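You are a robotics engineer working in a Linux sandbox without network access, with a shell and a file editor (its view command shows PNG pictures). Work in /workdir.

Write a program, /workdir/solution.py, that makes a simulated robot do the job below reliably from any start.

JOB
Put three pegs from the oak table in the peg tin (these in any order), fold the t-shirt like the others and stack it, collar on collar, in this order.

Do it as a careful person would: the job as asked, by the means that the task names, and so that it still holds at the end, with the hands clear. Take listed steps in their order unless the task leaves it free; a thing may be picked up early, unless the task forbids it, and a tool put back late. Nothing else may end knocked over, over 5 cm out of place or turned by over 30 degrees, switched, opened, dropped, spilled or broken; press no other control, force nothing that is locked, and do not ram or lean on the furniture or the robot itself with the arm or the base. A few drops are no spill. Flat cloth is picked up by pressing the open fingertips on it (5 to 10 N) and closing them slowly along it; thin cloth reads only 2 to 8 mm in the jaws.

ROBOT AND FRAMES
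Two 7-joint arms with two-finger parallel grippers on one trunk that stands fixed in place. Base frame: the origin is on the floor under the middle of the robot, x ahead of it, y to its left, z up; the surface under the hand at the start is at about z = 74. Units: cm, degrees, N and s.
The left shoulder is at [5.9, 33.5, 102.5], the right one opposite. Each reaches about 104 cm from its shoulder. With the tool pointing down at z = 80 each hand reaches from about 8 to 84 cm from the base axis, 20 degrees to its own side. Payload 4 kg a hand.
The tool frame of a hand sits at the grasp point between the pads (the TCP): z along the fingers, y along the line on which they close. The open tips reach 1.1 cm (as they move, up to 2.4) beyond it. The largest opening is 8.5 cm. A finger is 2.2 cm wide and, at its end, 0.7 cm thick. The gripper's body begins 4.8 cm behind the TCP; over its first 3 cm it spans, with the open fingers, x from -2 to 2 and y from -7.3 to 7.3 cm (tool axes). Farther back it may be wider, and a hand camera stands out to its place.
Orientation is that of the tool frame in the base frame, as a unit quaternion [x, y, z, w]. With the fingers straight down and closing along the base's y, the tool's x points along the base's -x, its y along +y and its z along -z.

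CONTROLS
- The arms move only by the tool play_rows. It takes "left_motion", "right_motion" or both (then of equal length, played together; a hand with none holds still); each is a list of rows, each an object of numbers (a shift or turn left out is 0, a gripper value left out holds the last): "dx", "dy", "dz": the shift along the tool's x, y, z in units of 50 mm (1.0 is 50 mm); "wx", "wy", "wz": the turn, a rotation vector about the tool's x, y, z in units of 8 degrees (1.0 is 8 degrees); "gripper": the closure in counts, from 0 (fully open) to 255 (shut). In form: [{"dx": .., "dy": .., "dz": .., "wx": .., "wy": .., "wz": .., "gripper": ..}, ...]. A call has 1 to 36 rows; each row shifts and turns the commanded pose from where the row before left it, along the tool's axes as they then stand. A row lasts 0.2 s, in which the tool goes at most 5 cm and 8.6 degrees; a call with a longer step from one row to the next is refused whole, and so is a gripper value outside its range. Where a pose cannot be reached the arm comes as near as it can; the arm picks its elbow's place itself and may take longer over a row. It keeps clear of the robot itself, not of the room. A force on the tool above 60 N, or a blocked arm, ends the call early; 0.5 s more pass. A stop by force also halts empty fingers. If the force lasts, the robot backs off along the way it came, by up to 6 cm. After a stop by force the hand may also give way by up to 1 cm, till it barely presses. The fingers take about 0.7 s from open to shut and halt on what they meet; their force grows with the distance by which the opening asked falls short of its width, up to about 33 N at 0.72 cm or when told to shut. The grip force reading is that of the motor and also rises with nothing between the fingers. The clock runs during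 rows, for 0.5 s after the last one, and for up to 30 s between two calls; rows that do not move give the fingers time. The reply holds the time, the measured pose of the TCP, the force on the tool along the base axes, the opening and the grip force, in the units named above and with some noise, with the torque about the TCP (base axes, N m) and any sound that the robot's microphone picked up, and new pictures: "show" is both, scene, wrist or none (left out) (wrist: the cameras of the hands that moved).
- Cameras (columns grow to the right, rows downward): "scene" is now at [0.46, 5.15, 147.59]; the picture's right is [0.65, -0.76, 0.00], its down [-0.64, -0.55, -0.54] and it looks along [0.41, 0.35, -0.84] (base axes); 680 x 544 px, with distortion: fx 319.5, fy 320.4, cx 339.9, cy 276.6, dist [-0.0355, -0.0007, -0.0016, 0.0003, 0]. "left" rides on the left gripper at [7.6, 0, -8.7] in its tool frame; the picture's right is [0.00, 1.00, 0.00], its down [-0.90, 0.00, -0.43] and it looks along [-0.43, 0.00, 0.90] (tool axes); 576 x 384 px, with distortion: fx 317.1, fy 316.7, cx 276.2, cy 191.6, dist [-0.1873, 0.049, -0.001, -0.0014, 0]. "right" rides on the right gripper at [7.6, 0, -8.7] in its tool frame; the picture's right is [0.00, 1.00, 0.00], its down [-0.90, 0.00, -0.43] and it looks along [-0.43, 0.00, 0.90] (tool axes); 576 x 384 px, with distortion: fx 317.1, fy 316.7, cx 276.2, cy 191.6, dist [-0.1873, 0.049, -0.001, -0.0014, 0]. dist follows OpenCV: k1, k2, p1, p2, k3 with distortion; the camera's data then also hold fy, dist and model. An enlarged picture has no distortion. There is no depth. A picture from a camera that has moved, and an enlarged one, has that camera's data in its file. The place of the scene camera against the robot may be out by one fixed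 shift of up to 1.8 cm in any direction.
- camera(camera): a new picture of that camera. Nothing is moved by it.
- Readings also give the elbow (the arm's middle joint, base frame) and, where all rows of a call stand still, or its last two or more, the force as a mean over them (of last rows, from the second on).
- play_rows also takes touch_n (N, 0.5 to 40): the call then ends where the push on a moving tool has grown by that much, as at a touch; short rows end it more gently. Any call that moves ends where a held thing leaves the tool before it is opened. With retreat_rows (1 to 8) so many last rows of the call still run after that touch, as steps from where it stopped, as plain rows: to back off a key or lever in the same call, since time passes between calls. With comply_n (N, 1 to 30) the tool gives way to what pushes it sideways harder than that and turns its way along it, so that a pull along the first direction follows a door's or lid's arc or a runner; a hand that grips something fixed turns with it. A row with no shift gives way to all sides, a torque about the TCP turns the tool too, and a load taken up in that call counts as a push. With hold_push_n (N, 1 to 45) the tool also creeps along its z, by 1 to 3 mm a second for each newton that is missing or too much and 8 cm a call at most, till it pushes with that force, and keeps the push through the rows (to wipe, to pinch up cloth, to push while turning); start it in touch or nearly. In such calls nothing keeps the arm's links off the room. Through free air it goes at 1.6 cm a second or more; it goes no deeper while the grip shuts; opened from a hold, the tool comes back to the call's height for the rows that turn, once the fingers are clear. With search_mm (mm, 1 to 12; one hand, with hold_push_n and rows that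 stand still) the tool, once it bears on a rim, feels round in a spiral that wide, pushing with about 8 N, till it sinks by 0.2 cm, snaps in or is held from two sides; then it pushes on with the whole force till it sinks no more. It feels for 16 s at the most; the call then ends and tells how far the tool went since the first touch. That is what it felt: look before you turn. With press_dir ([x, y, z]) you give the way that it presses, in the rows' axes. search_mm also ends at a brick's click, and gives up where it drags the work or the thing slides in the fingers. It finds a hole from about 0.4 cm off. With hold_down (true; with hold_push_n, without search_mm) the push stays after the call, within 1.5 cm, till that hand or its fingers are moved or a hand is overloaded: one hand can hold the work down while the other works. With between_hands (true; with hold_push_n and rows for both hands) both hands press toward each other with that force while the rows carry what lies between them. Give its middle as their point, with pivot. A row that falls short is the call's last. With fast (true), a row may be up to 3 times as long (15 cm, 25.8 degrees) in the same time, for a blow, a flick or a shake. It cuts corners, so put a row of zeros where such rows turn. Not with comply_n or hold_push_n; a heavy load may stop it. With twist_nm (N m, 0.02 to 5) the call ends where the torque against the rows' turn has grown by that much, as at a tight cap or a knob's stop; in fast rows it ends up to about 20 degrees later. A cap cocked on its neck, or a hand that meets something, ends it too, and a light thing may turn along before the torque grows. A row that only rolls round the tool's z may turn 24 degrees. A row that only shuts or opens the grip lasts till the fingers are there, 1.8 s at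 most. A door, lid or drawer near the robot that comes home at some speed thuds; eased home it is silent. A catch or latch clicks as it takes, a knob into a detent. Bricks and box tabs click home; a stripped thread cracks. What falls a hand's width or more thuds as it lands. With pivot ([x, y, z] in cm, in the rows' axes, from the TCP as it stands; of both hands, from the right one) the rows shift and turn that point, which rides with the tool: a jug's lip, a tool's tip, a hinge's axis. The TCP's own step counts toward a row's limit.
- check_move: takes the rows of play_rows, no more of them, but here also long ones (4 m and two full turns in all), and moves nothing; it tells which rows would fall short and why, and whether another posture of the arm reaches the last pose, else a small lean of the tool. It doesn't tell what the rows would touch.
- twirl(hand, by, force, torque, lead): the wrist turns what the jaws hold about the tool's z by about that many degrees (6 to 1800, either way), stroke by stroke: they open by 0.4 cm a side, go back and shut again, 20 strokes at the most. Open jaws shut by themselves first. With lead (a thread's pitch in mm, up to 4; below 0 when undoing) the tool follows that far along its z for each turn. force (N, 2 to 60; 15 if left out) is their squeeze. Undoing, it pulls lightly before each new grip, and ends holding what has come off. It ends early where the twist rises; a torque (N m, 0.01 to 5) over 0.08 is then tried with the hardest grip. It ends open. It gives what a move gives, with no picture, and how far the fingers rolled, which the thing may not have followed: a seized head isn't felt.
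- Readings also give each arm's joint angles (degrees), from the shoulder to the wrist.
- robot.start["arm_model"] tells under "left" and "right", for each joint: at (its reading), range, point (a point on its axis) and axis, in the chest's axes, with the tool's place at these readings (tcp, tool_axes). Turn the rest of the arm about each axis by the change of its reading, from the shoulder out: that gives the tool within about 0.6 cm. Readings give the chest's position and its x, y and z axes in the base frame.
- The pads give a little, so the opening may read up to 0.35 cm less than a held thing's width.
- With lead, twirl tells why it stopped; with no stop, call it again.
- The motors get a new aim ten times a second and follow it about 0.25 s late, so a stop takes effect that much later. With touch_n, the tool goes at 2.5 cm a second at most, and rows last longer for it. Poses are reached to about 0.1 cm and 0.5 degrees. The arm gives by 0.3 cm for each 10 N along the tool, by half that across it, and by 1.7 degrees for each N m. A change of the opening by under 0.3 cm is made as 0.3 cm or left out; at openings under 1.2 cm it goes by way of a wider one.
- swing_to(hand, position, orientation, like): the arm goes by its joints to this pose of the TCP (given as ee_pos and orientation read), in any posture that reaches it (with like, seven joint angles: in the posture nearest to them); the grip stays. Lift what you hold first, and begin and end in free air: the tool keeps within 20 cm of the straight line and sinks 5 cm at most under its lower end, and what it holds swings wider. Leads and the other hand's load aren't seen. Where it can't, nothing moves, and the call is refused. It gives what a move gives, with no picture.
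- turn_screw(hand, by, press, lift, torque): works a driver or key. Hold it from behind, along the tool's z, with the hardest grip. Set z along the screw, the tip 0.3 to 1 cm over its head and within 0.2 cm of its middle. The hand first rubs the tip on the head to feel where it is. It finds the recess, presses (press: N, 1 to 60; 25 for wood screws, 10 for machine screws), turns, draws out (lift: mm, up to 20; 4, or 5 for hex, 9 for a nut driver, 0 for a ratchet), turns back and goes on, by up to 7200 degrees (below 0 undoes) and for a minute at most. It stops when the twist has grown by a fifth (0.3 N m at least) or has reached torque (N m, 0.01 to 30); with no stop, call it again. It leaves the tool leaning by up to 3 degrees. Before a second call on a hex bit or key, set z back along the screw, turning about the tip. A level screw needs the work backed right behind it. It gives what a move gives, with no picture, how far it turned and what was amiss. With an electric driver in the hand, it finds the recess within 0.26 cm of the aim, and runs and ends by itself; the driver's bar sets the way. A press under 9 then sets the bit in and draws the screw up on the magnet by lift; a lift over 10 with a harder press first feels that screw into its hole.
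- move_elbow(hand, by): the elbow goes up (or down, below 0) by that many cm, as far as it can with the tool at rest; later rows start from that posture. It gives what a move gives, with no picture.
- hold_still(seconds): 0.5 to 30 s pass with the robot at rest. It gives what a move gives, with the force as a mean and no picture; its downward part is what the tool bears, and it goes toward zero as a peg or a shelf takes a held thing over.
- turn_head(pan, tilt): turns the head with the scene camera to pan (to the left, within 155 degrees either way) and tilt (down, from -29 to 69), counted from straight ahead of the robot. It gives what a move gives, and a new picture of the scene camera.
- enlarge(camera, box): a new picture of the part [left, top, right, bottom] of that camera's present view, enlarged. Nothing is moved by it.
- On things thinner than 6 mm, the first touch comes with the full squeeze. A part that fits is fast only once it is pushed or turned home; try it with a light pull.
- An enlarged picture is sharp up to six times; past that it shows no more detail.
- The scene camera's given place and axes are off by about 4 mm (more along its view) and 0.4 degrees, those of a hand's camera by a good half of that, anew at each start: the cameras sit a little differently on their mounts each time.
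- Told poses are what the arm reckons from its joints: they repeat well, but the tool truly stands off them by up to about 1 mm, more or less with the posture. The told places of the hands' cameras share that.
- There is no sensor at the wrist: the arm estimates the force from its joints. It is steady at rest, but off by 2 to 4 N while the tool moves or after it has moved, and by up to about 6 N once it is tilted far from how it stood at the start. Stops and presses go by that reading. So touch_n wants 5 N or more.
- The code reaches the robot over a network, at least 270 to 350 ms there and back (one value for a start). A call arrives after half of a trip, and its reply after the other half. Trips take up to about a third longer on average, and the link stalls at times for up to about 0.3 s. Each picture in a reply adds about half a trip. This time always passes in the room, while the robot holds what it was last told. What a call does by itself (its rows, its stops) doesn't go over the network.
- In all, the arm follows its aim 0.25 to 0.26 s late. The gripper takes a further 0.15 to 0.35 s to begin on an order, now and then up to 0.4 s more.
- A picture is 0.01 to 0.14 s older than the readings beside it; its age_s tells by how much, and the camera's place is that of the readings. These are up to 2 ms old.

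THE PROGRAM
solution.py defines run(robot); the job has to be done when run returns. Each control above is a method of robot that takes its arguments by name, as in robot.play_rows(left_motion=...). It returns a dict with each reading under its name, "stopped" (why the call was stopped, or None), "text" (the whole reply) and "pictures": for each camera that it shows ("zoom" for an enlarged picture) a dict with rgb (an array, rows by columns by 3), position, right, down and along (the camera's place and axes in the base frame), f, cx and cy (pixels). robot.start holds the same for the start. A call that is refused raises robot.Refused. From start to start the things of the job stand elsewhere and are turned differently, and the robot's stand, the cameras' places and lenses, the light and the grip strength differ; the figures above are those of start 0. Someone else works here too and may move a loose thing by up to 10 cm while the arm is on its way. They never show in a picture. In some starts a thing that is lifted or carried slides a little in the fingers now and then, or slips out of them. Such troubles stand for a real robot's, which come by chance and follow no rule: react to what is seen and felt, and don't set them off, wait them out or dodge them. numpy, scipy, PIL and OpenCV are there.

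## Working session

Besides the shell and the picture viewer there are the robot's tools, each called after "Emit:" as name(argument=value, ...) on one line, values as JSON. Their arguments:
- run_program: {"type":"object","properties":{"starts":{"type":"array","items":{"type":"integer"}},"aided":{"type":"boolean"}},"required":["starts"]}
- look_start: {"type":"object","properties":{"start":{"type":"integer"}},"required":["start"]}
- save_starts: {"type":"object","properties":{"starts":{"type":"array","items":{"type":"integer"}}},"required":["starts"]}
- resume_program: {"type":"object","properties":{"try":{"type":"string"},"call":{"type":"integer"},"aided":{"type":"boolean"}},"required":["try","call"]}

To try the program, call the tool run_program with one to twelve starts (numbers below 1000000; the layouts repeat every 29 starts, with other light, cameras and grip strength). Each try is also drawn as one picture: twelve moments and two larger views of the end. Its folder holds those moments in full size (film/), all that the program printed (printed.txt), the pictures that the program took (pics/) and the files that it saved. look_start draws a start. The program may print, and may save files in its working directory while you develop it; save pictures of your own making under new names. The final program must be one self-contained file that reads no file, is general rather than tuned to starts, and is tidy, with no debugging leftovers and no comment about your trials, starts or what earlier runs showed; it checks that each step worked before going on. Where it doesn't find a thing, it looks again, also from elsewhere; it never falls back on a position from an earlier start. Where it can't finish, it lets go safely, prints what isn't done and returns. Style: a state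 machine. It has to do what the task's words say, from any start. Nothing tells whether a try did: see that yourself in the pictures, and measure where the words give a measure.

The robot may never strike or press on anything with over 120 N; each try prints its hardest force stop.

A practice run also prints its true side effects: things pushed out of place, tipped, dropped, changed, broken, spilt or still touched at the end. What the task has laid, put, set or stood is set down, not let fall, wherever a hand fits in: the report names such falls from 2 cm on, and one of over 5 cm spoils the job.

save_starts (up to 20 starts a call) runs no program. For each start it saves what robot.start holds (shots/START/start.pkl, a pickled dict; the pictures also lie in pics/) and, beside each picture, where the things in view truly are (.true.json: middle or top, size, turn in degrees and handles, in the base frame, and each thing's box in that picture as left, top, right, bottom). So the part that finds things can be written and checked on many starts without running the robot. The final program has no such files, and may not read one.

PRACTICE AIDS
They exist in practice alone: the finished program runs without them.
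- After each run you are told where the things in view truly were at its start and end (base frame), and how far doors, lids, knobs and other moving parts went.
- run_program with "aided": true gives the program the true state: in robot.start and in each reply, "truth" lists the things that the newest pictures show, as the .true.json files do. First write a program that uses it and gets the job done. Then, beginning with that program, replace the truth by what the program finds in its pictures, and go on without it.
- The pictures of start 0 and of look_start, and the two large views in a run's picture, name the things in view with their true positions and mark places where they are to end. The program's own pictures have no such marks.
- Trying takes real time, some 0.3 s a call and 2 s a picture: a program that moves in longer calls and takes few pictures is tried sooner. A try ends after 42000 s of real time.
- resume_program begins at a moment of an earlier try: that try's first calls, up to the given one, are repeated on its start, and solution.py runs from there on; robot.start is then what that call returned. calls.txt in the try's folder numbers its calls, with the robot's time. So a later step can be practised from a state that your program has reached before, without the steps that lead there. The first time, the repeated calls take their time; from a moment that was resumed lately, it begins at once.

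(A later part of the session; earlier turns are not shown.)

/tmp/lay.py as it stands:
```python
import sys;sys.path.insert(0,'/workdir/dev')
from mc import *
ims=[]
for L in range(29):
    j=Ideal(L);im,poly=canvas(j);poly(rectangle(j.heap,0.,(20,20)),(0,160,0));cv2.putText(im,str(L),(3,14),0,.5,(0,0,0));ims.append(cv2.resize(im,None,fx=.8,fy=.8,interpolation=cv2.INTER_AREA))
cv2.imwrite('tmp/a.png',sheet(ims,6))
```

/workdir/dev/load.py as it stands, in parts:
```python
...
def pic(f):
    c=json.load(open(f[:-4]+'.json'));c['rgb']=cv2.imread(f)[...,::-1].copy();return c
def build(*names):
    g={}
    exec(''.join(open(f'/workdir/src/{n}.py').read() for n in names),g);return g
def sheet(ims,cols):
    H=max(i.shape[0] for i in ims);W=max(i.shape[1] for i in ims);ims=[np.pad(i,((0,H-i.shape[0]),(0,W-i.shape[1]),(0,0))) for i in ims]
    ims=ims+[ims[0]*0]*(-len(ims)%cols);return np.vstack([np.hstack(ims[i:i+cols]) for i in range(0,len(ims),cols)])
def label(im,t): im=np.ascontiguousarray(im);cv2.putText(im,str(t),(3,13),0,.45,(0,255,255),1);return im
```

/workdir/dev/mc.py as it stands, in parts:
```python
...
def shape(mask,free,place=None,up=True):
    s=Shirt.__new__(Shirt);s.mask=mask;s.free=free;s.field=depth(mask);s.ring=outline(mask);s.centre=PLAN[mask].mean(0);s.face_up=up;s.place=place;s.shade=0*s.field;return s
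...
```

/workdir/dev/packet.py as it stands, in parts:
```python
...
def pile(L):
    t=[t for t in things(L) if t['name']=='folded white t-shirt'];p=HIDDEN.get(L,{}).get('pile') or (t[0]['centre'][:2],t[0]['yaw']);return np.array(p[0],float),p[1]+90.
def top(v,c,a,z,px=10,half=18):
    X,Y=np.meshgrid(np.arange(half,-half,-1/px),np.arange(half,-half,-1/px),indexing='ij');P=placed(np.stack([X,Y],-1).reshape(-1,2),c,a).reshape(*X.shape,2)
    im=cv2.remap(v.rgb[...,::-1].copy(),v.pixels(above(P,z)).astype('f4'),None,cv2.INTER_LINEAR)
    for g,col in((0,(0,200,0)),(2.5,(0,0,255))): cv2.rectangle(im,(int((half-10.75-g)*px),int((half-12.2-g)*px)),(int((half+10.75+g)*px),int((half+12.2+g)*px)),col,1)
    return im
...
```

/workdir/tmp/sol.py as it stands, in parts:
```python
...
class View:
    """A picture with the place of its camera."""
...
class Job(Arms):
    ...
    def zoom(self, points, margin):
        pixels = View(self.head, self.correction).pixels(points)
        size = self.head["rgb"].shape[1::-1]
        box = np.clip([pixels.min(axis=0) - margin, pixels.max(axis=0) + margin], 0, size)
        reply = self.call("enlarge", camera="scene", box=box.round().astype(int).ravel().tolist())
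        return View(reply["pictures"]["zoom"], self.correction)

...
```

Emit:
run_program(starts=[290,291,292,295,296,299,303,306,309,312,313,316], aided=false)

```text
start 290: the program ran to its end; ended at 516 s after 173 calls; force stops 0; side effects: peg was let fall 3 cm into its place; picture: runs/024_start290/film.png
truly, at the start (base frame, cm): peg middle [63.9, 52.8, 74.8], turned -8.0 degrees; dolly tin top [30.6, 2.0, 74.4], turned -85.0 degrees; peg middle [39.4, 29.1, 74.8], turned 79.0 degrees; peg middle [30.5, 27.2, 74.8], turned 119.0 degrees; white t-shirt middle [50.5, 38.8, 77.3], its own corners (two of the hem, then the upper outer ends) [[47.5, 39.8, 77.3], [50.1, 35.4, 74.1], [53.0, 44.9, 74.1], [55.0, 27.5, 74.1]], the middle of its top edge [55.6, 36.7, 74.1], 18% lying open; peg tin middle [30.6, 2.0, 76.2], turned -85.0 degrees; folded white t-shirt middle [53.3, 4.1, 77.1], turned -91.0 degrees; folded white t-shirt middle [54.2, 4.3, 75.0], turned -94.0 degrees
truly, at the end (base frame, cm): peg middle [32.5, 2.0, 75.2], turned -83.0 degrees; dolly tin top [30.4, 2.0, 74.4], turned -85.0 degrees; peg middle [28.7, 11.5, 77.6], turned 98.0 degrees; peg middle [28.4, 1.4, 75.2], turned -85.0 degrees; white t-shirt middle [52.9, 4.3, 79.9], its own corners (two of the hem, then the upper outer ends) [[65.4, 6.3, 79.0], [64.2, 1.2, 79.5], [58.4, 3.3, 80.6], [57.8, 5.2, 80.1]], the middle of its top edge [64.3, 4.2, 80.2], 24% lying open
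move_peg: stopped in row 10 (right hand): the held thing left the tool; the commanded pose is now the measured one
Not done: only 2 of the three pegs are in the tin.

start 291: the program ran to its end; ended at 347 s after 125 calls; force stops 0; side effects: none; picture: runs/024_start291/film.png
truly, at the start (base frame, cm): peg middle [41.2, 20.7, 74.8], turned 158.0 degrees; dolly tin top [40.9, -53.2, 74.4], turned 109.0 degrees; peg middle [36.6, -6.3, 74.8], turned 41.0 degrees; peg middle [77.8, -23.9, 74.8], turned 144.0 degrees; white t-shirt middle [60.1, -0.7, 77.3], its own corners (two of the hem, then the upper outer ends) [[57.3, 0.7, 77.3], [59.2, -4.0, 74.1], [63.6, 4.8, 74.1], [62.5, -12.6, 74.1]], the middle of its top edge [64.8, -3.6, 74.1], 18% lying open; peg tin middle [40.9, -53.2, 76.2], turned 109.0 degrees; folded white t-shirt middle [64.4, -52.7, 77.1], turned -87.0 degrees; folded white t-shirt middle [65.4, -52.0, 75.0], turned -89.0 degrees
truly, at the end (base frame, cm): peg middle [44.0, -52.2, 75.2], turned 109.0 degrees; dolly tin top [41.2, -53.0, 74.4], turned 108.0 degrees; peg middle [38.6, -53.7, 75.2], turned -71.0 degrees; peg middle [41.4, -53.2, 75.2], turned -71.0 degrees; white t-shirt middle [64.1, -53.5, 79.8], its own corners (two of the hem, then the upper outer ends) [[76.3, -48.2, 79.4], [73.6, -57.5, 80.7], [69.4, -55.3, 80.5], [68.1, -54.8, 80.8]], the middle of its top edge [75.3, -52.1, 79.9], 27% lying open; peg tin middle [41.2, -53.0, 76.2], turned 108.0 degrees

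start 292: the program ran to its end; ended at 352 s after 128 calls; force stops 0; side effects: none; picture: runs/024_start292/film.png
truly, at the start (base frame, cm): peg middle [31.4, -27.2, 74.8], turned 61.0 degrees; dolly tin top [38.4, -56.4, 74.4], turned 85.0 degrees; peg middle [38.7, 6.3, 74.8], turned -65.0 degrees; peg middle [52.1, -31.5, 74.8], turned -160.0 degrees; white t-shirt middle [56.5, -12.3, 77.3], its own corners (two of the hem, then the upper outer ends) [[53.8, -10.7, 77.3], [55.4, -15.6, 74.1], [60.4, -7.1, 74.1], [58.2, -24.4, 74.1]], the middle of its top edge [61.0, -15.5, 74.1], 18% lying open; peg tin middle [38.4, -56.4, 76.2], turned 85.0 degrees; folded white t-shirt middle [60.8, -52.9, 77.1], turned -78.0 degrees; folded white t-shirt middle [61.9, -51.6, 75.0], turned -80.0 degrees
truly, at the end (base frame, cm): peg middle [41.0, -56.1, 75.2], turned 90.0 degrees; dolly tin top [38.1, -56.3, 74.4], turned 86.0 degrees; peg middle [35.4, -55.1, 75.2], turned 80.0 degrees; peg middle [38.1, -56.3, 75.2], turned -94.0 degrees; white t-shirt middle [61.1, -52.9, 79.4], its own corners (two of the hem, then the upper outer ends) [[71.6, -44.2, 79.0], [72.8, -55.6, 79.1], [65.9, -48.3, 79.4], [66.5, -53.8, 78.8]], the middle of its top edge [72.7, -49.9, 78.5], 28% lying open; peg tin middle [38.1, -56.3, 76.2], turned 86.0 degrees

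start 295: the program ran to its end; ended at 542 s after 183 calls; force stops 0; side effects: none; picture: runs/024_start295/film.png
truly, at the start (base frame, cm): peg middle [66.6, 24.8, 74.8], turned 165.0 degrees; dolly tin top [35.5, 0.9, 74.4], turned -88.0 degrees; peg middle [38.9, 33.3, 74.8], turned 112.0 degrees; peg middle [29.4, 48.8, 74.8], turned -95.0 degrees; white t-shirt middle [50.5, 38.8, 77.3], its own corners (two of the hem, then the upper outer ends) [[47.5, 39.7, 77.3], [50.2, 35.4, 74.1], [53.0, 44.8, 74.1], [55.0, 27.5, 74.1]], the middle of its top edge [55.6, 36.7, 74.1], 18% lying open; peg tin middle [35.5, 0.9, 76.2], turned -88.0 degrees; folded white t-shirt middle [66.1, 1.9, 77.1], turned -109.0 degrees; folded white t-shirt middle [67.1, 2.0, 75.0], turned -112.0 degrees
truly, at the end (base frame, cm): peg middle [38.3, 1.1, 75.2], turned 94.0 degrees; dolly tin top [35.4, 0.9, 74.4], turned -87.0 degrees; peg middle [32.7, 1.5, 75.2], turned 88.0 degrees; peg middle [35.5, 0.9, 75.2], turned 92.0 degrees; white t-shirt middle [66.2, 1.9, 79.5], its own corners (two of the hem, then the upper outer ends) [[77.3, 1.5, 78.3], [74.0, -9.2, 78.8], [72.1, 4.2, 79.7], [69.8, -4.6, 78.8]], the middle of its top edge [77.5, -2.9, 78.1], 26% lying open
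fold_second_side: the second side is out of reach
fold_onto_pile: the strip is 17.1 to 19.8 cm wide

start 296: the program ran to its end; ended at 813 s after 293 calls; force stops 0; side effects: none; picture: runs/024_start296/film.png
truly, at the start (base frame, cm): peg middle [67.9, 11.5, 74.8], turned 82.0 degrees; dolly tin top [40.1, 14.0, 74.4], turned 94.0 degrees; peg middle [51.2, 44.5, 74.8], turned 175.0 degrees; peg middle [79.2, 25.7, 74.8], turned -20.0 degrees; white t-shirt middle [60.5, 28.8, 77.3], its own corners (two of the hem, then the upper outer ends) [[57.5, 29.7, 77.3], [60.2, 25.4, 74.1], [63.0, 34.8, 74.1], [65.0, 17.5, 74.1]], the middle of its top edge [65.6, 26.7, 74.1], 18% lying open
truly, at the end (base frame, cm): peg middle [42.8, 13.4, 75.2], turned -83.0 degrees; dolly tin top [39.8, 14.0, 74.4], turned 96.0 degrees; peg middle [36.9, 13.9, 75.2], turned -84.0 degrees; peg middle [39.8, 14.3, 75.2], turned 96.0 degrees; white t-shirt middle [61.1, -13.3, 79.4], its own corners (two of the hem, then the upper outer ends) [[68.2, -2.2, 79.2], [74.4, -16.4, 79.2], [63.8, -9.8, 79.4], [67.0, -10.6, 79.1]], the middle of its top edge [71.7, -8.1, 79.0], 28% lying open
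move_peg: the jaws missed the peg
fold_onto_pile: the collar is not in the middle of the strip
fold_second_side: the first side fold is not straight, or the rest is not flat
fold_second_side: the collar would lie 2.6 cm from the middle

start 299: the program ran to its end; ended at 682 s after 234 calls; force stops 0; side effects: none; picture: runs/024_start299/film.png
truly, at the start (base frame, cm): peg middle [39.4, -18.8, 74.8], turned -175.0 degrees; dolly tin top [65.4, -25.3, 74.4], turned 167.0 degrees; peg middle [27.4, -23.4, 74.8], turned -39.0 degrees; peg middle [61.8, 20.3, 74.8], turned -114.0 degrees; white t-shirt middle [54.2, 0.9, 77.3], its own corners (two of the hem, then the upper outer ends) [[51.1, 1.6, 77.3], [54.1, -2.6, 74.1], [56.2, 7.1, 74.1], [59.5, -10.1, 74.1]], the middle of its top edge [59.4, -0.8, 74.1], 18% lying open; folded white t-shirt middle [58.7, -46.1, 77.1], turned -94.0 degrees; folded white t-shirt middle [59.6, -46.1, 75.0], turned -97.0 degrees; peg tin middle [65.4, -25.3, 76.2], turned 167.0 degrees
truly, at the end (base frame, cm): peg middle [64.5, -27.9, 75.2], turned 168.0 degrees; dolly tin top [65.3, -25.4, 74.4], turned 168.0 degrees; peg middle [66.0, -22.4, 75.2], turned 166.0 degrees; peg middle [64.6, -25.0, 75.2], turned 167.0 degrees; white t-shirt middle [58.8, -45.9, 79.5], its own corners (two of the hem, then the upper outer ends) [[70.3, -43.3, 79.5], [70.9, -51.1, 79.3], [64.0, -46.2, 78.7], [63.9, -48.8, 79.6]], the middle of its top edge [70.5, -46.5, 79.1], 26% lying open
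The shirt stands out past the pile by 1.9 cm.

start 303: the program ran to its end; ended at 510 s after 179 calls; force stops 0; side effects: none; picture: runs/024_start303/film.png
truly, at the start (base frame, cm): peg middle [35.4, 15.8, 74.8], turned 100.0 degrees; dolly tin top [34.1, -14.4, 74.4], turned -60.0 degrees; peg middle [53.0, 28.4, 74.8], turned -128.0 degrees; peg middle [53.1, -9.4, 74.8], turned -173.0 degrees; white t-shirt middle [52.2, 11.6, 77.3], its own corners (two of the hem, then the upper outer ends) [[49.2, 12.5, 77.3], [51.9, 8.2, 74.1], [54.6, 17.7, 74.1], [56.9, 0.4, 74.1]], the middle of its top edge [57.4, 9.6, 74.1], 18% lying open; folded white t-shirt middle [56.8, -31.2, 77.1], turned -87.0 degrees; folded white t-shirt middle [57.9, -30.6, 75.0], turned -89.0 degrees; peg tin middle [34.1, -14.4, 76.2], turned -60.0 degrees
truly, at the end (base frame, cm): peg middle [35.4, -13.4, 75.2], turned -59.0 degrees; dolly tin top [33.7, -14.6, 74.4], turned -60.0 degrees; peg middle [31.0, -15.2, 75.2], turned 120.0 degrees; peg middle [33.5, -14.7, 75.2], turned 119.0 degrees; white t-shirt middle [56.7, -31.6, 79.4], its own corners (two of the hem, then the upper outer ends) [[68.9, -23.2, 78.8], [67.6, -33.4, 79.6], [62.5, -29.8, 78.9], [62.4, -32.8, 79.2]], the middle of its top edge [68.3, -32.1, 79.4], 27% lying open

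start 306: the program ran to its end; ended at 590 s after 207 calls; force stops 0; side effects: none; picture: runs/024_start306/film.png
truly, at the start (base frame, cm): peg middle [29.5, -3.0, 74.8], turned -142.0 degrees; dolly tin top [31.2, -23.8, 74.4], turned -98.0 degrees; peg middle [48.3, -13.4, 74.8], turned 93.0 degrees; peg middle [47.0, 28.9, 74.8], turned -153.0 degrees; white t-shirt middle [50.5, 8.8, 77.3], its own corners (two of the hem, then the upper outer ends) [[47.5, 9.7, 77.3], [50.2, 5.4, 74.1], [53.0, 14.8, 74.1], [55.0, -2.5, 74.1]], the middle of its top edge [55.6, 6.7, 74.1], 18% lying open; peg tin middle [31.2, -23.8, 76.2], turned -98.0 degrees; folded white t-shirt middle [56.0, -33.1, 77.1], turned -102.0 degrees; folded white t-shirt middle [57.0, -33.4, 75.0], turned -105.0 degrees
truly, at the end (base frame, cm): peg middle [33.5, -23.0, 75.2], turned 83.0 degrees; dolly tin top [31.3, -23.8, 74.4], turned -98.0 degrees; peg middle [29.0, -23.1, 75.2], turned 84.0 degrees; peg middle [31.0, -24.3, 75.2], turned -92.0 degrees; white t-shirt middle [56.0, -33.2, 79.4], its own corners (two of the hem, then the upper outer ends) [[68.7, -32.1, 79.1], [66.0, -40.6, 79.1], [61.6, -32.2, 78.7], [59.3, -37.6, 79.9]], the middle of its top edge [67.6, -37.2, 79.1], 27% lying open
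The shirt stands out past the pile by 1.9 cm.

start 309: the program ran to its end; ended at 372 s after 127 calls; force stops 0; side effects: none; picture: runs/024_start309/film.png
truly, at the start (base frame, cm): peg middle [59.2, 37.3, 74.8], turned 76.0 degrees; dolly tin top [33.1, -25.6, 74.4], turned -96.0 degrees; peg middle [35.8, -2.1, 74.8], turned 89.0 degrees; peg middle [62.0, -15.6, 74.8], turned 60.0 degrees; white t-shirt middle [53.8, 13.1, 77.3], its own corners (two of the hem, then the upper outer ends) [[50.8, 14.2, 77.3], [53.3, 9.7, 74.1], [56.5, 19.1, 74.1], [57.8, 1.7, 74.1]], the middle of its top edge [58.8, 10.9, 74.1], 18% lying open; folded white t-shirt middle [56.5, -36.7, 77.1], turned -98.0 degrees; peg tin middle [33.1, -25.6, 76.2], turned -96.0 degrees; folded white t-shirt middle [57.5, -37.1, 75.0], turned -101.0 degrees
truly, at the end (base frame, cm): peg middle [36.4, -25.8, 75.2], turned -95.0 degrees; dolly tin top [33.5, -25.5, 74.4], turned -97.0 degrees; peg middle [30.8, -25.4, 75.2], turned -96.0 degrees; peg middle [33.6, -25.5, 75.2], turned 84.0 degrees; white t-shirt middle [56.2, -37.4, 79.4], its own corners (two of the hem, then the upper outer ends) [[68.7, -33.9, 79.1], [67.2, -44.1, 79.0], [61.0, -38.4, 79.3], [62.6, -38.9, 79.0]], the middle of its top edge [67.5, -39.9, 79.2], 28% lying open

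start 312: the program ran to its end; ended at 457 s after 166 calls; force stops 0; side effects: none; picture: runs/024_start312/film.png
truly, at the start (base frame, cm): peg middle [74.2, 40.0, 74.8], turned 150.0 degrees; dolly tin top [49.7, 0.3, 74.4], turned 14.0 degrees; peg middle [42.6, 16.9, 74.8], turned -120.0 degrees; peg middle [73.9, 0.4, 74.8], turned 34.0 degrees; white t-shirt middle [65.1, 23.2, 77.3], its own corners (two of the hem, then the upper outer ends) [[62.0, 22.8, 77.3], [66.2, 19.9, 74.1], [65.0, 29.7, 74.1], [73.8, 14.6, 74.1]], the middle of its top edge [70.7, 23.3, 74.1], 18% lying open
truly, at the end (base frame, cm): peg middle [48.7, 2.0, 75.2], turned -166.0 degrees; dolly tin top [49.4, 0.1, 74.4], turned 14.0 degrees; peg middle [50.5, -1.6, 75.2], turned 13.0 degrees; peg middle [49.0, -0.1, 75.2], turned -167.0 degrees; white t-shirt middle [63.8, -28.6, 79.6], its own corners (two of the hem, then the upper outer ends) [[74.5, -21.5, 79.0], [74.9, -30.4, 79.0], [67.9, -24.9, 79.5], [69.0, -28.4, 79.8]], the middle of its top edge [75.4, -27.0, 78.7], 26% lying open

start 313: the program ran to its end; ended at 514 s after 186 calls; force stops 0; side effects: none; picture: runs/024_start313/film.png
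truly, at the start (base frame, cm): peg middle [63.9, 59.3, 74.8], turned -116.0 degrees; dolly tin top [55.9, 16.2, 74.4], turned 101.0 degrees; peg middle [75.0, 11.8, 74.8], turned -28.0 degrees; peg middle [46.9, 35.3, 74.8], turned -153.0 degrees; white t-shirt middle [66.0, 36.3, 77.3], its own corners (two of the hem, then the upper outer ends) [[63.3, 38.0, 77.3], [64.9, 33.1, 74.1], [69.9, 41.6, 74.1], [67.6, 24.3, 74.1]], the middle of its top edge [70.5, 33.1, 74.1], 19% lying open; teapot lid middle [56.8, -54.7, 56.6], turned 130.0 degrees; folded white t-shirt middle [72.2, -13.3, 77.1], turned -90.0 degrees
truly, at the end (base frame, cm): peg middle [59.3, 17.3, 75.2], turned -74.0 degrees; dolly tin top [55.6, 16.4, 74.4], turned 106.0 degrees; peg middle [52.5, 15.8, 75.2], turned 106.0 degrees; peg middle [55.7, 17.6, 75.2], turned 108.0 degrees; white t-shirt middle [72.4, -13.2, 79.2], its own corners (two of the hem, then the upper outer ends) [[85.0, -7.8, 78.8], [84.6, -17.6, 79.2], [76.3, -11.1, 79.1], [77.5, -16.2, 79.3]], the middle of its top edge [83.3, -13.5, 78.8], 28% lying open
move_peg: the jaws missed the peg

start 316: the program ran to its end; ended at 740 s after 256 calls; force stops 0; side effects: none; picture: runs/024_start316/film.png
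truly, at the start (base frame, cm): peg middle [57.6, 54.3, 74.8], turned -27.0 degrees; dolly tin top [32.8, 4.9, 74.4], turned 103.0 degrees; peg middle [47.8, 22.8, 74.8], turned 20.0 degrees; peg middle [38.1, 33.2, 74.8], turned -62.0 degrees; white t-shirt middle [47.0, 42.1, 77.3], its own corners (two of the hem, then the upper outer ends) [[44.1, 43.4, 77.3], [46.1, 38.7, 74.1], [50.3, 47.7, 74.1], [49.7, 30.2, 74.1]], the middle of its top edge [51.7, 39.3, 74.1], 18% lying open; peg tin middle [32.8, 4.9, 76.2], turned 103.0 degrees; folded white t-shirt middle [54.9, -4.4, 77.1], turned -96.0 degrees; folded white t-shirt middle [55.9, -4.6, 75.0], turned -98.0 degrees
truly, at the end (base frame, cm): peg middle [30.4, 3.6, 75.2], turned -77.0 degrees; dolly tin top [32.6, 4.8, 74.4], turned 103.0 degrees; peg middle [34.8, 4.1, 75.2], turned -76.0 degrees; peg middle [32.6, 4.3, 75.2], turned -76.0 degrees; white t-shirt middle [55.3, -4.4, 79.5], its own corners (two of the hem, then the upper outer ends) [[67.6, -1.2, 78.3], [67.2, -14.8, 79.0], [58.7, -5.1, 79.9], [58.6, -5.7, 78.6]], the middle of its top edge [66.0, -6.9, 78.8], 26% lying open
The shirt stands out past the pile by 1.4 cm.
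unfold: a pinch took too little cloth
```

View /workdir/runs/024_start290/film.png

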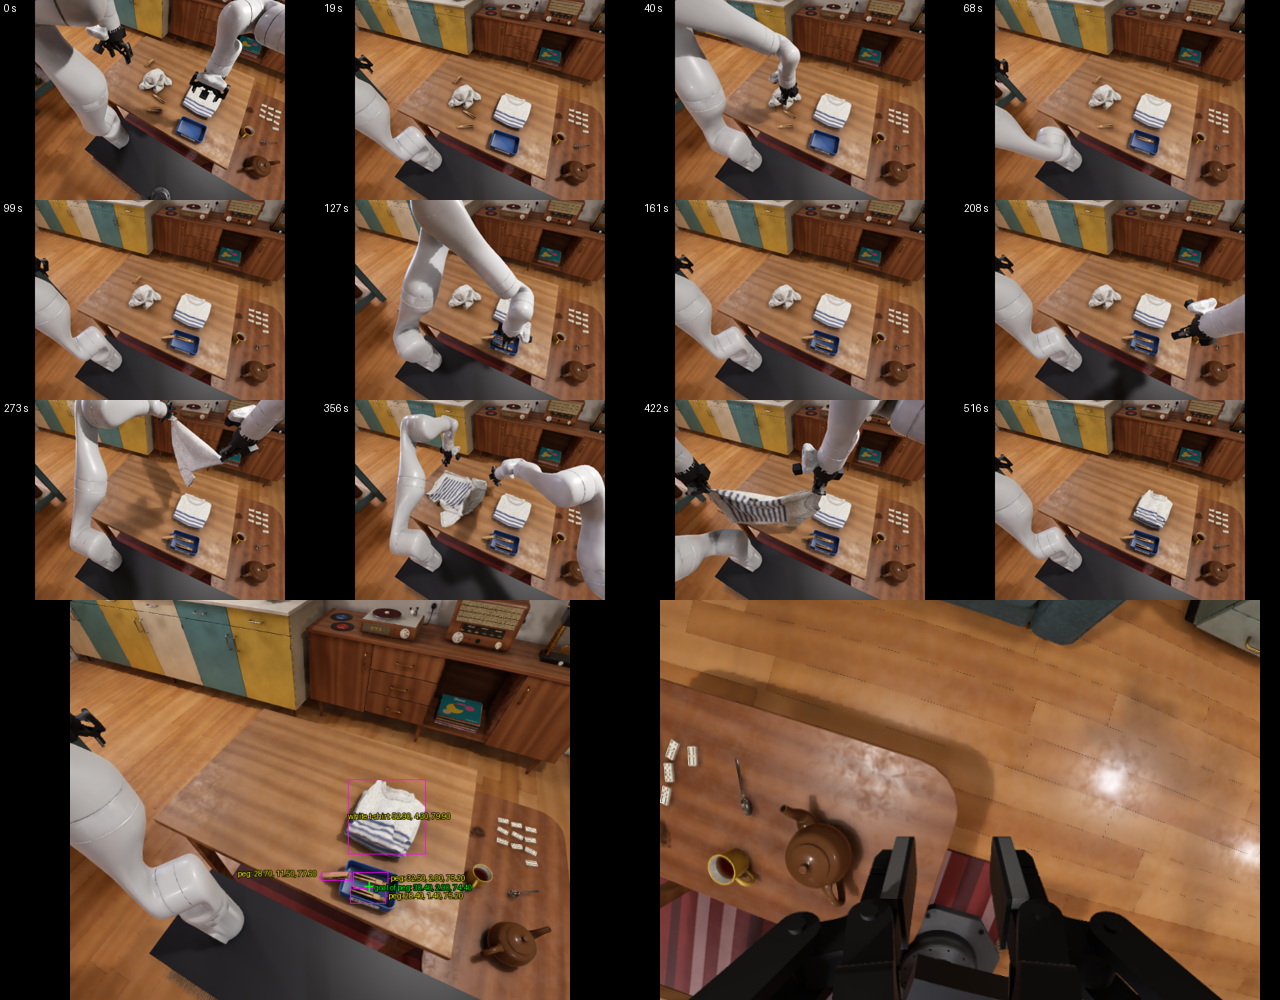

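```bash
cd /workdir && ls runs/024_start290 runs/024_start290/pics | head -80; sed -n 1,60p runs/024_start290/calls.txt | cut -c1-200; cat dev/packet.py dev/load.py
```

```text
runs/024_start290:
calls.txt
film
film.png
pics
printed.txt
solution.py

runs/024_start290/pics:
000_left.json
000_left.png
000_right.json
000_right.png
000_scene.json
000_scene.png
005_scene.json
005_scene.png
006_scene.json
006_scene.png
007_zoom.json
007_zoom.png
010_zoom.json
010_zoom.png
011_zoom.json
011_zoom.png
015_zoom.json
015_zoom.png
018_left.json
018_left.png
025_left.json
025_left.png
035_zoom.json
035_zoom.png
038_right.json
038_right.png
048_zoom.json
048_zoom.png
051_left.json
051_left.png
058_left.json
058_left.png
066_zoom.json
066_zoom.png
069_left.json
069_left.png
074_left.json
074_left.png
079_right.json
079_right.png
083_zoom.json
083_zoom.png
085_left.json
085_left.png
090_left.json
090_left.png
095_right.json
095_right.png
099_zoom.json
099_zoom.png
100_zoom.json
100_zoom.png
101_zoom.json
101_zoom.png
113_zoom.json
113_zoom.png
127_zoom.json
127_zoom.png
141_zoom.json
141_zoom.png
154_zoom.json
154_zoom.png
169_zoom.json
169_zoom.png
181_zoom.json
181_zoom.png
193_zoom.json
193_zoom.png
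196_left.json
196_left.png
209_left.json
1 7.6 s swing_to
2 15.1 s swing_to
3 16.8 s turn_head
4 18.6 s turn_head
5 19.4 s enlarge
6 26.5 s play_rows
7 26.8 s enlarge
8 27.2 s enlarge
9 29.0 s play_rows
10 33.1 s play_rows
11 33.4 s enlarge
12 40.0 s play_rows
13 40.3 s camera
14 44.4 s play_rows
15 46.2 s play_rows
16 48.3 s play_rows
17 54.2 s play_rows
18 54.5 s camera
19 55.9 s play_rows
20 59.1 s play_rows
21 60.5 s play_rows
22 62.5 s play_rows
23 64.0 s play_rows
24 68.0 s play_rows
25 72.2 s swing_to
26 72.5 s enlarge
27 81.2 s play_rows
28 81.4 s camera
29 86.2 s play_rows
30 88.0 s play_rows
31 89.8 s play_rows
32 92.5 s play_rows
33 94.0 s play_rows
34 98.8 s play_rows
35 99.1 s enlarge
36 105.4 s play_rows
37 105.7 s camera
38 110.4 s play_rows
39 112.2 s play_rows
40 113.8 s play_rows
41 119.8 s play_rows
42 120.1 s camera
43 121.5 s play_rows
44 124.8 s play_rows
45 126.0 s play_rows
46 127.2 s play_rows
47 128.6 s play_rows
48 133.4 s play_rows
49 133.7 s enlarge
50 140.9 s play_rows
51 141.2 s camera
52 145.7 s play_rows
53 149.8 s play_rows
54 152.5 s play_rows
55 152.8 s camera
56 157.4 s play_rows
57 160.6 s play_rows
58 165.2 s play_rows
59 165.5 s camera
60 169.0 s play_rows
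"""packet.py RUNS: the finished packet from above in the true pile's frame (lines: pile, and 2.5 cm round it)."""
from load import *
import re
globals().update(build('arms','view'))
from lay import things
from fake import HIDDEN
def pile(L):
    t=[t for t in things(L) if t['name']=='folded white t-shirt'];p=HIDDEN.get(L,{}).get('pile') or (t[0]['centre'][:2],t[0]['yaw']);return np.array(p[0],float),p[1]+90.
def top(v,c,a,z,px=10,half=18):
    X,Y=np.meshgrid(np.arange(half,-half,-1/px),np.arange(half,-half,-1/px),indexing='ij');P=placed(np.stack([X,Y],-1).reshape(-1,2),c,a).reshape(*X.shape,2)
    im=cv2.remap(v.rgb[...,::-1].copy(),v.pixels(above(P,z)).astype('f4'),None,cv2.INTER_LINEAR)
    for g,col in((0,(0,200,0)),(2.5,(0,0,255))): cv2.rectangle(im,(int((half-10.75-g)*px),int((half-12.2-g)*px)),(int((half+10.75+g)*px),int((half+12.2+g)*px)),col,1)
    return im
if __name__=='__main__':
    ims=[]
    for d in sys.argv[1:]:
        c,a=pile(int(d.split('start')[1])%29);F=sorted(glob.glob(d+'/st*.pkl'));S=[pickle.load(open(f,'rb')) for f in F[-4:]]
        s=pickle.load(open(F[4],'rb'));cor=S[-1]['job']['correction'];ims.append(label(top(View(list(s['pictures'].values())[0],cor),c,a,3.9),'before'))
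        for s in (S[0],S[2],S[3]):
            k,p=list(s['pictures'].items())[0];ims.append(label(top(View(p,cor if k in('zoom','scene') else 0.),c,a,5.6),d[-11:]+k))
    cv2.imwrite('tmp/a.png',sheet(ims,4))
import sys,glob,json,pickle,cv2,numpy as np,os
def pic(f):
    c=json.load(open(f[:-4]+'.json'));c['rgb']=cv2.imread(f)[...,::-1].copy();return c
def build(*names):
    g={}
    exec(''.join(open(f'/workdir/src/{n}.py').read() for n in names),g);return g
def sheet(ims,cols):
    H=max(i.shape[0] for i in ims);W=max(i.shape[1] for i in ims);ims=[np.pad(i,((0,H-i.shape[0]),(0,W-i.shape[1]),(0,0))) for i in ims]
    ims=ims+[ims[0]*0]*(-len(ims)%cols);return np.vstack([np.hstack(ims[i:i+cols]) for i in range(0,len(ims),cols)])
def label(im,t): im=np.ascontiguousarray(im);cv2.putText(im,str(t),(3,13),0,.45,(0,255,255),1);return im
```

```bash
cd /workdir && export OMP_NUM_THREADS=1 OPENBLAS_NUM_THREADS=1 && cat > dev/final.py <<'EOF'
"""final.py RUNS: the last picture of a hand, over the pile, in the true pile's frame (lines: pile, and 2.5 cm round it)."""
from load import *
globals().update(build('arms','view'))
import packet
ims=[]
for d in sys.argv[1:]:
    c,a=packet.pile(int(d.split('start')[1])%29)
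    F=[f for f in sorted(glob.glob(d+'/pics/*.png')) if f.endswith(('left.png','right.png'))]
    for f in F[::-1]:
        v=View(pic(f))
        if v.position[2]>105: break
    ims.append(label(packet.top(v,c,a,5.4,int(os.environ.get('PX',10))),d[-12:]+' '+os.path.basename(f)[:-4]))
cv2.imwrite('tmp/a.png',sheet(ims,int(os.environ.get('COLS',4))))
EOF
python3 dev/final.py runs/024_*; cat runs/024_start290/printed.txt
```

```text
move_peg: stopped in row 10 (right hand): the held thing left the tool; the commanded pose is now the measured one
Not done: only 2 of the three pegs are in the tin.
```

View /workdir/tmp/a.png

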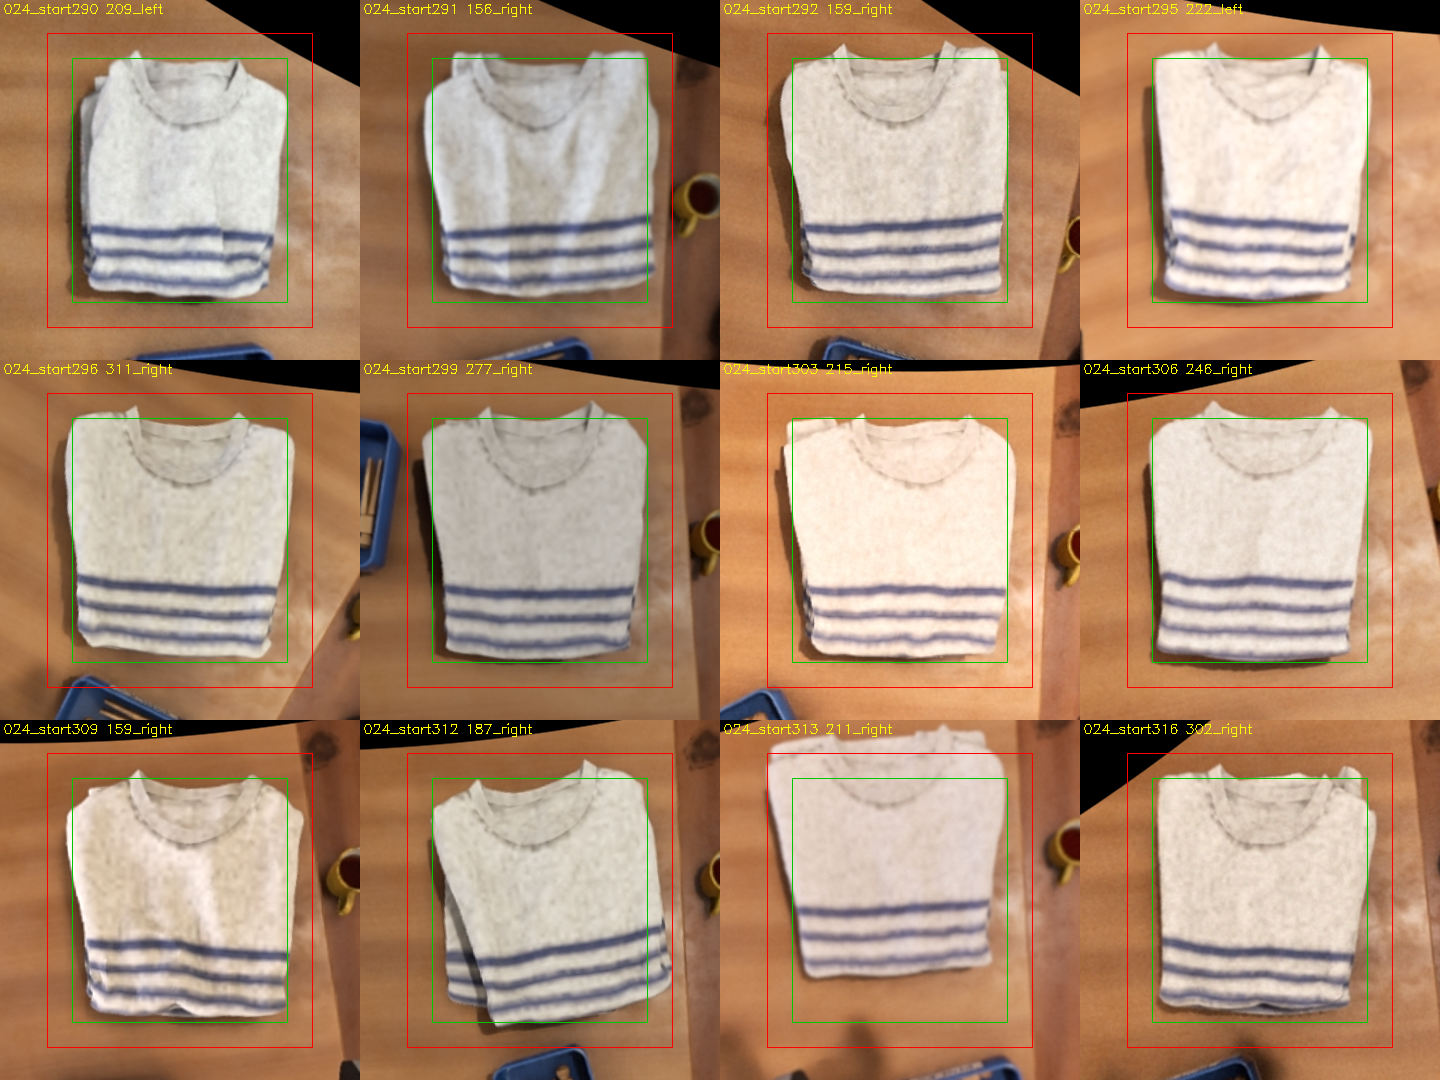

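```bash
cd /workdir && export OMP_NUM_THREADS=1 OPENBLAS_NUM_THREADS=1 && grep -n "HIDDEN" -A3 dev/fake.py | head -12; ls runs/024_start312/pics/*.png | tail -12; cat > tmp/c312.py <<'EOF'
import sys; sys.path.insert(0,'/workdir/dev')
from load import *
globals().update(build('arms','view','scene'))
import packet
d='runs/024_start312'
c,a=packet.pile(22)
F=[f for f in sorted(glob.glob(d+'/pics/*.png')) if f.endswith(('left.png','right.png'))]
ims=[]
for f in F:
    v=View(pic(f))
    if v.position[2]>112 and not os.path.basename(f).startswith('000'):
        print(f,v.position.round(1))
        ims.append(label(packet.top(v,c,a,3.9 if not ims else 5.4,16),os.path.basename(f)))
for f in sorted(glob.glob(d+'/pics/*zoom.png'))[-3:]:
    ims.append(label(cv2.resize(cv2.imread(f),(720,540)),os.path.basename(f)))
cv2.imwrite('tmp/a.png',sheet(ims,3))
EOF
python3 tmp/c312.py
```

```text
39:HIDDEN={10:dict(pile=((73,-14),-95)),18:dict(tin=((74.8,41.7),35)),23:dict(pile=((68,-14),-93),tin=((52.5,17),100)),27:dict(pile=((66,-17),-68),tin=((41,-11),110))}
40-def ext(w): return np.interp(w,[0,4.5,6.5,8.5],[2.4,2.2,1.8,1.1])
41-def make_ball(c,rs):
42-    idx=np.where(np.linalg.norm(c.uv-[rs.uniform(-10,10),rs.uniform(-38,-22)],axis=1)<1.6)[0];c.X[:,2]=.1+c.par['th']*(1-c.side)/2;c.X[:,0]*=-1
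--
50:        cwd=os.getcwd();os.chdir('/workdir');T=things(L);os.chdir(cwd);g=lambda n:[t for t in T if t['name']==n];hid=HIDDEN.get(L,{})
51-        s.arm={h:Kin(s.base['arm_model'][h]) for h in HANDS};s.w={h:8.5 for h in HANDS};s.aim=dict(s.w);s.held={h:None for h in HANDS};s.peg={h:None for h in HANDS};s.F={h:np.zeros(3) for h in HANDS}
52-        s.pile=hid.get('pile') or (g('folded white t-shirt')[0]['centre'][:2],g('folded white t-shirt')[0]['yaw'])
53-        s.tin=hid.get('tin') or (g('peg tin')[0]['centre'][:2],g('peg tin')[0]['yaw'])
runs/024_start312/pics/090_zoom.png
runs/024_start312/pics/101_zoom.png
runs/024_start312/pics/115_zoom.png
runs/024_start312/pics/131_zoom.png
runs/024_start312/pics/145_zoom.png
runs/024_start312/pics/159_zoom.png
runs/024_start312/pics/170_zoom.png
runs/024_start312/pics/173_right.png
runs/024_start312/pics/187_right.png
runs/024_start312/pics/191_zoom.png
runs/024_start312/pics/194_right.png
runs/024_start312/pics/204_zoom.png
runs/024_start312/pics/173_right.png [ 54.1 -29.1 122.4]
runs/024_start312/pics/187_right.png [ 54.1 -29.2 122.2]
```

View /workdir/tmp/a.png

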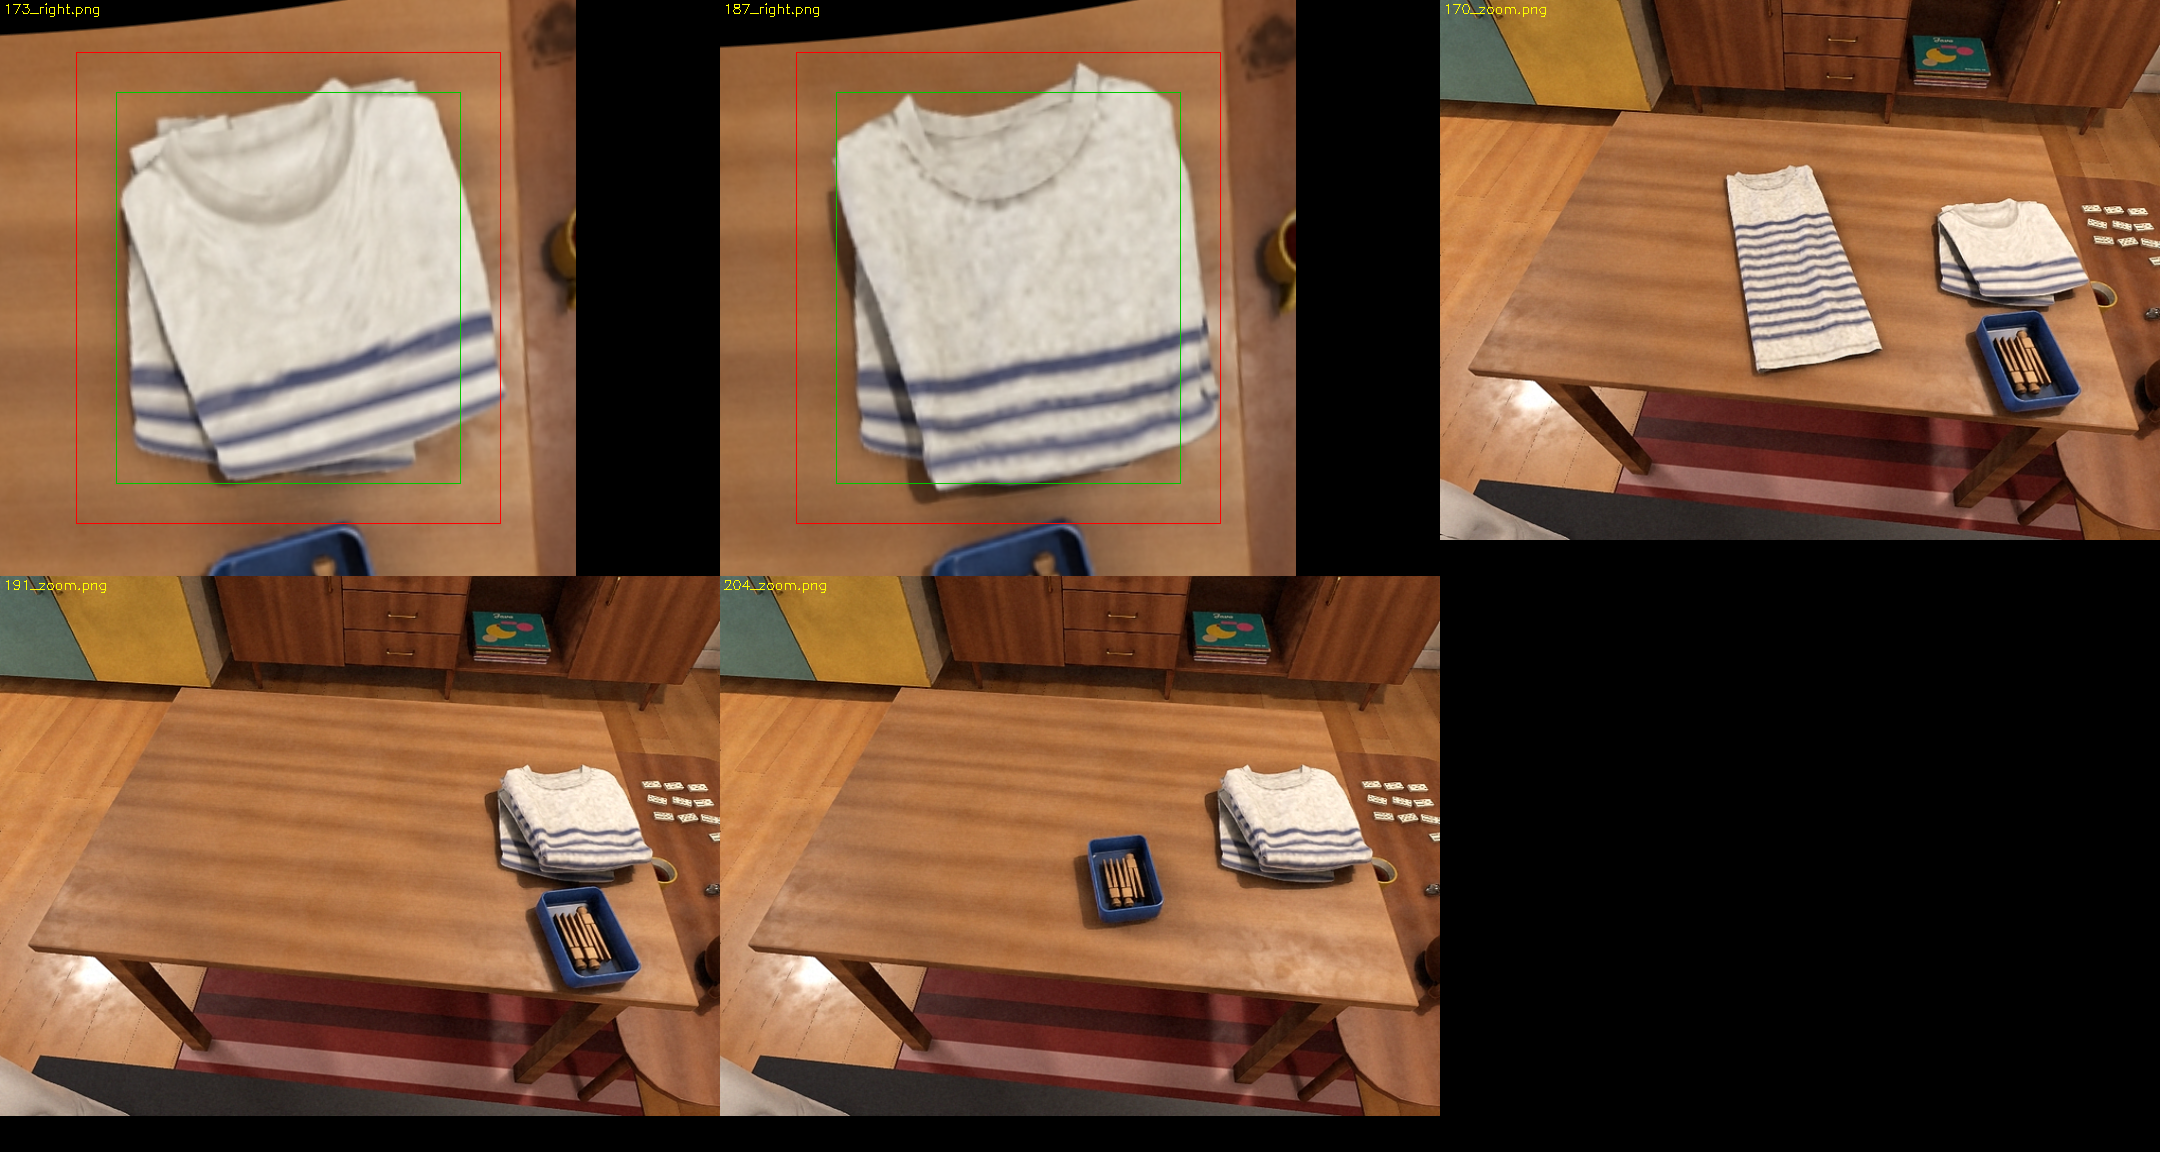

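```bash
cd /workdir && export OMP_NUM_THREADS=1 OPENBLAS_NUM_THREADS=1 && cat > dev/zooms.py <<'EOF'
"""zooms.py RUN [first last]: the head's enlarged pictures of a run, in order."""
from load import *
d=sys.argv[1];a,b=(int(x) for x in sys.argv[2:4]) if len(sys.argv)>2 else (0,9999)
W=int(os.environ.get('W',480))
ims=[]
for f in sorted(glob.glob(d+'/pics/*'+os.environ.get('K','zoom')+'.png')):
    if a<=int(os.path.basename(f)[:3])<=b:
        im=cv2.imread(f);ims.append(label(cv2.resize(im,(W,int(W*im.shape[0]/im.shape[1])),interpolation=cv2.INTER_AREA),os.path.basename(f)))
cv2.imwrite('tmp/a.png',sheet(ims,int(os.environ.get('COLS',4))))
EOF
python3 dev/zooms.py runs/024_start312 12 171
```

```text
(no output)
```

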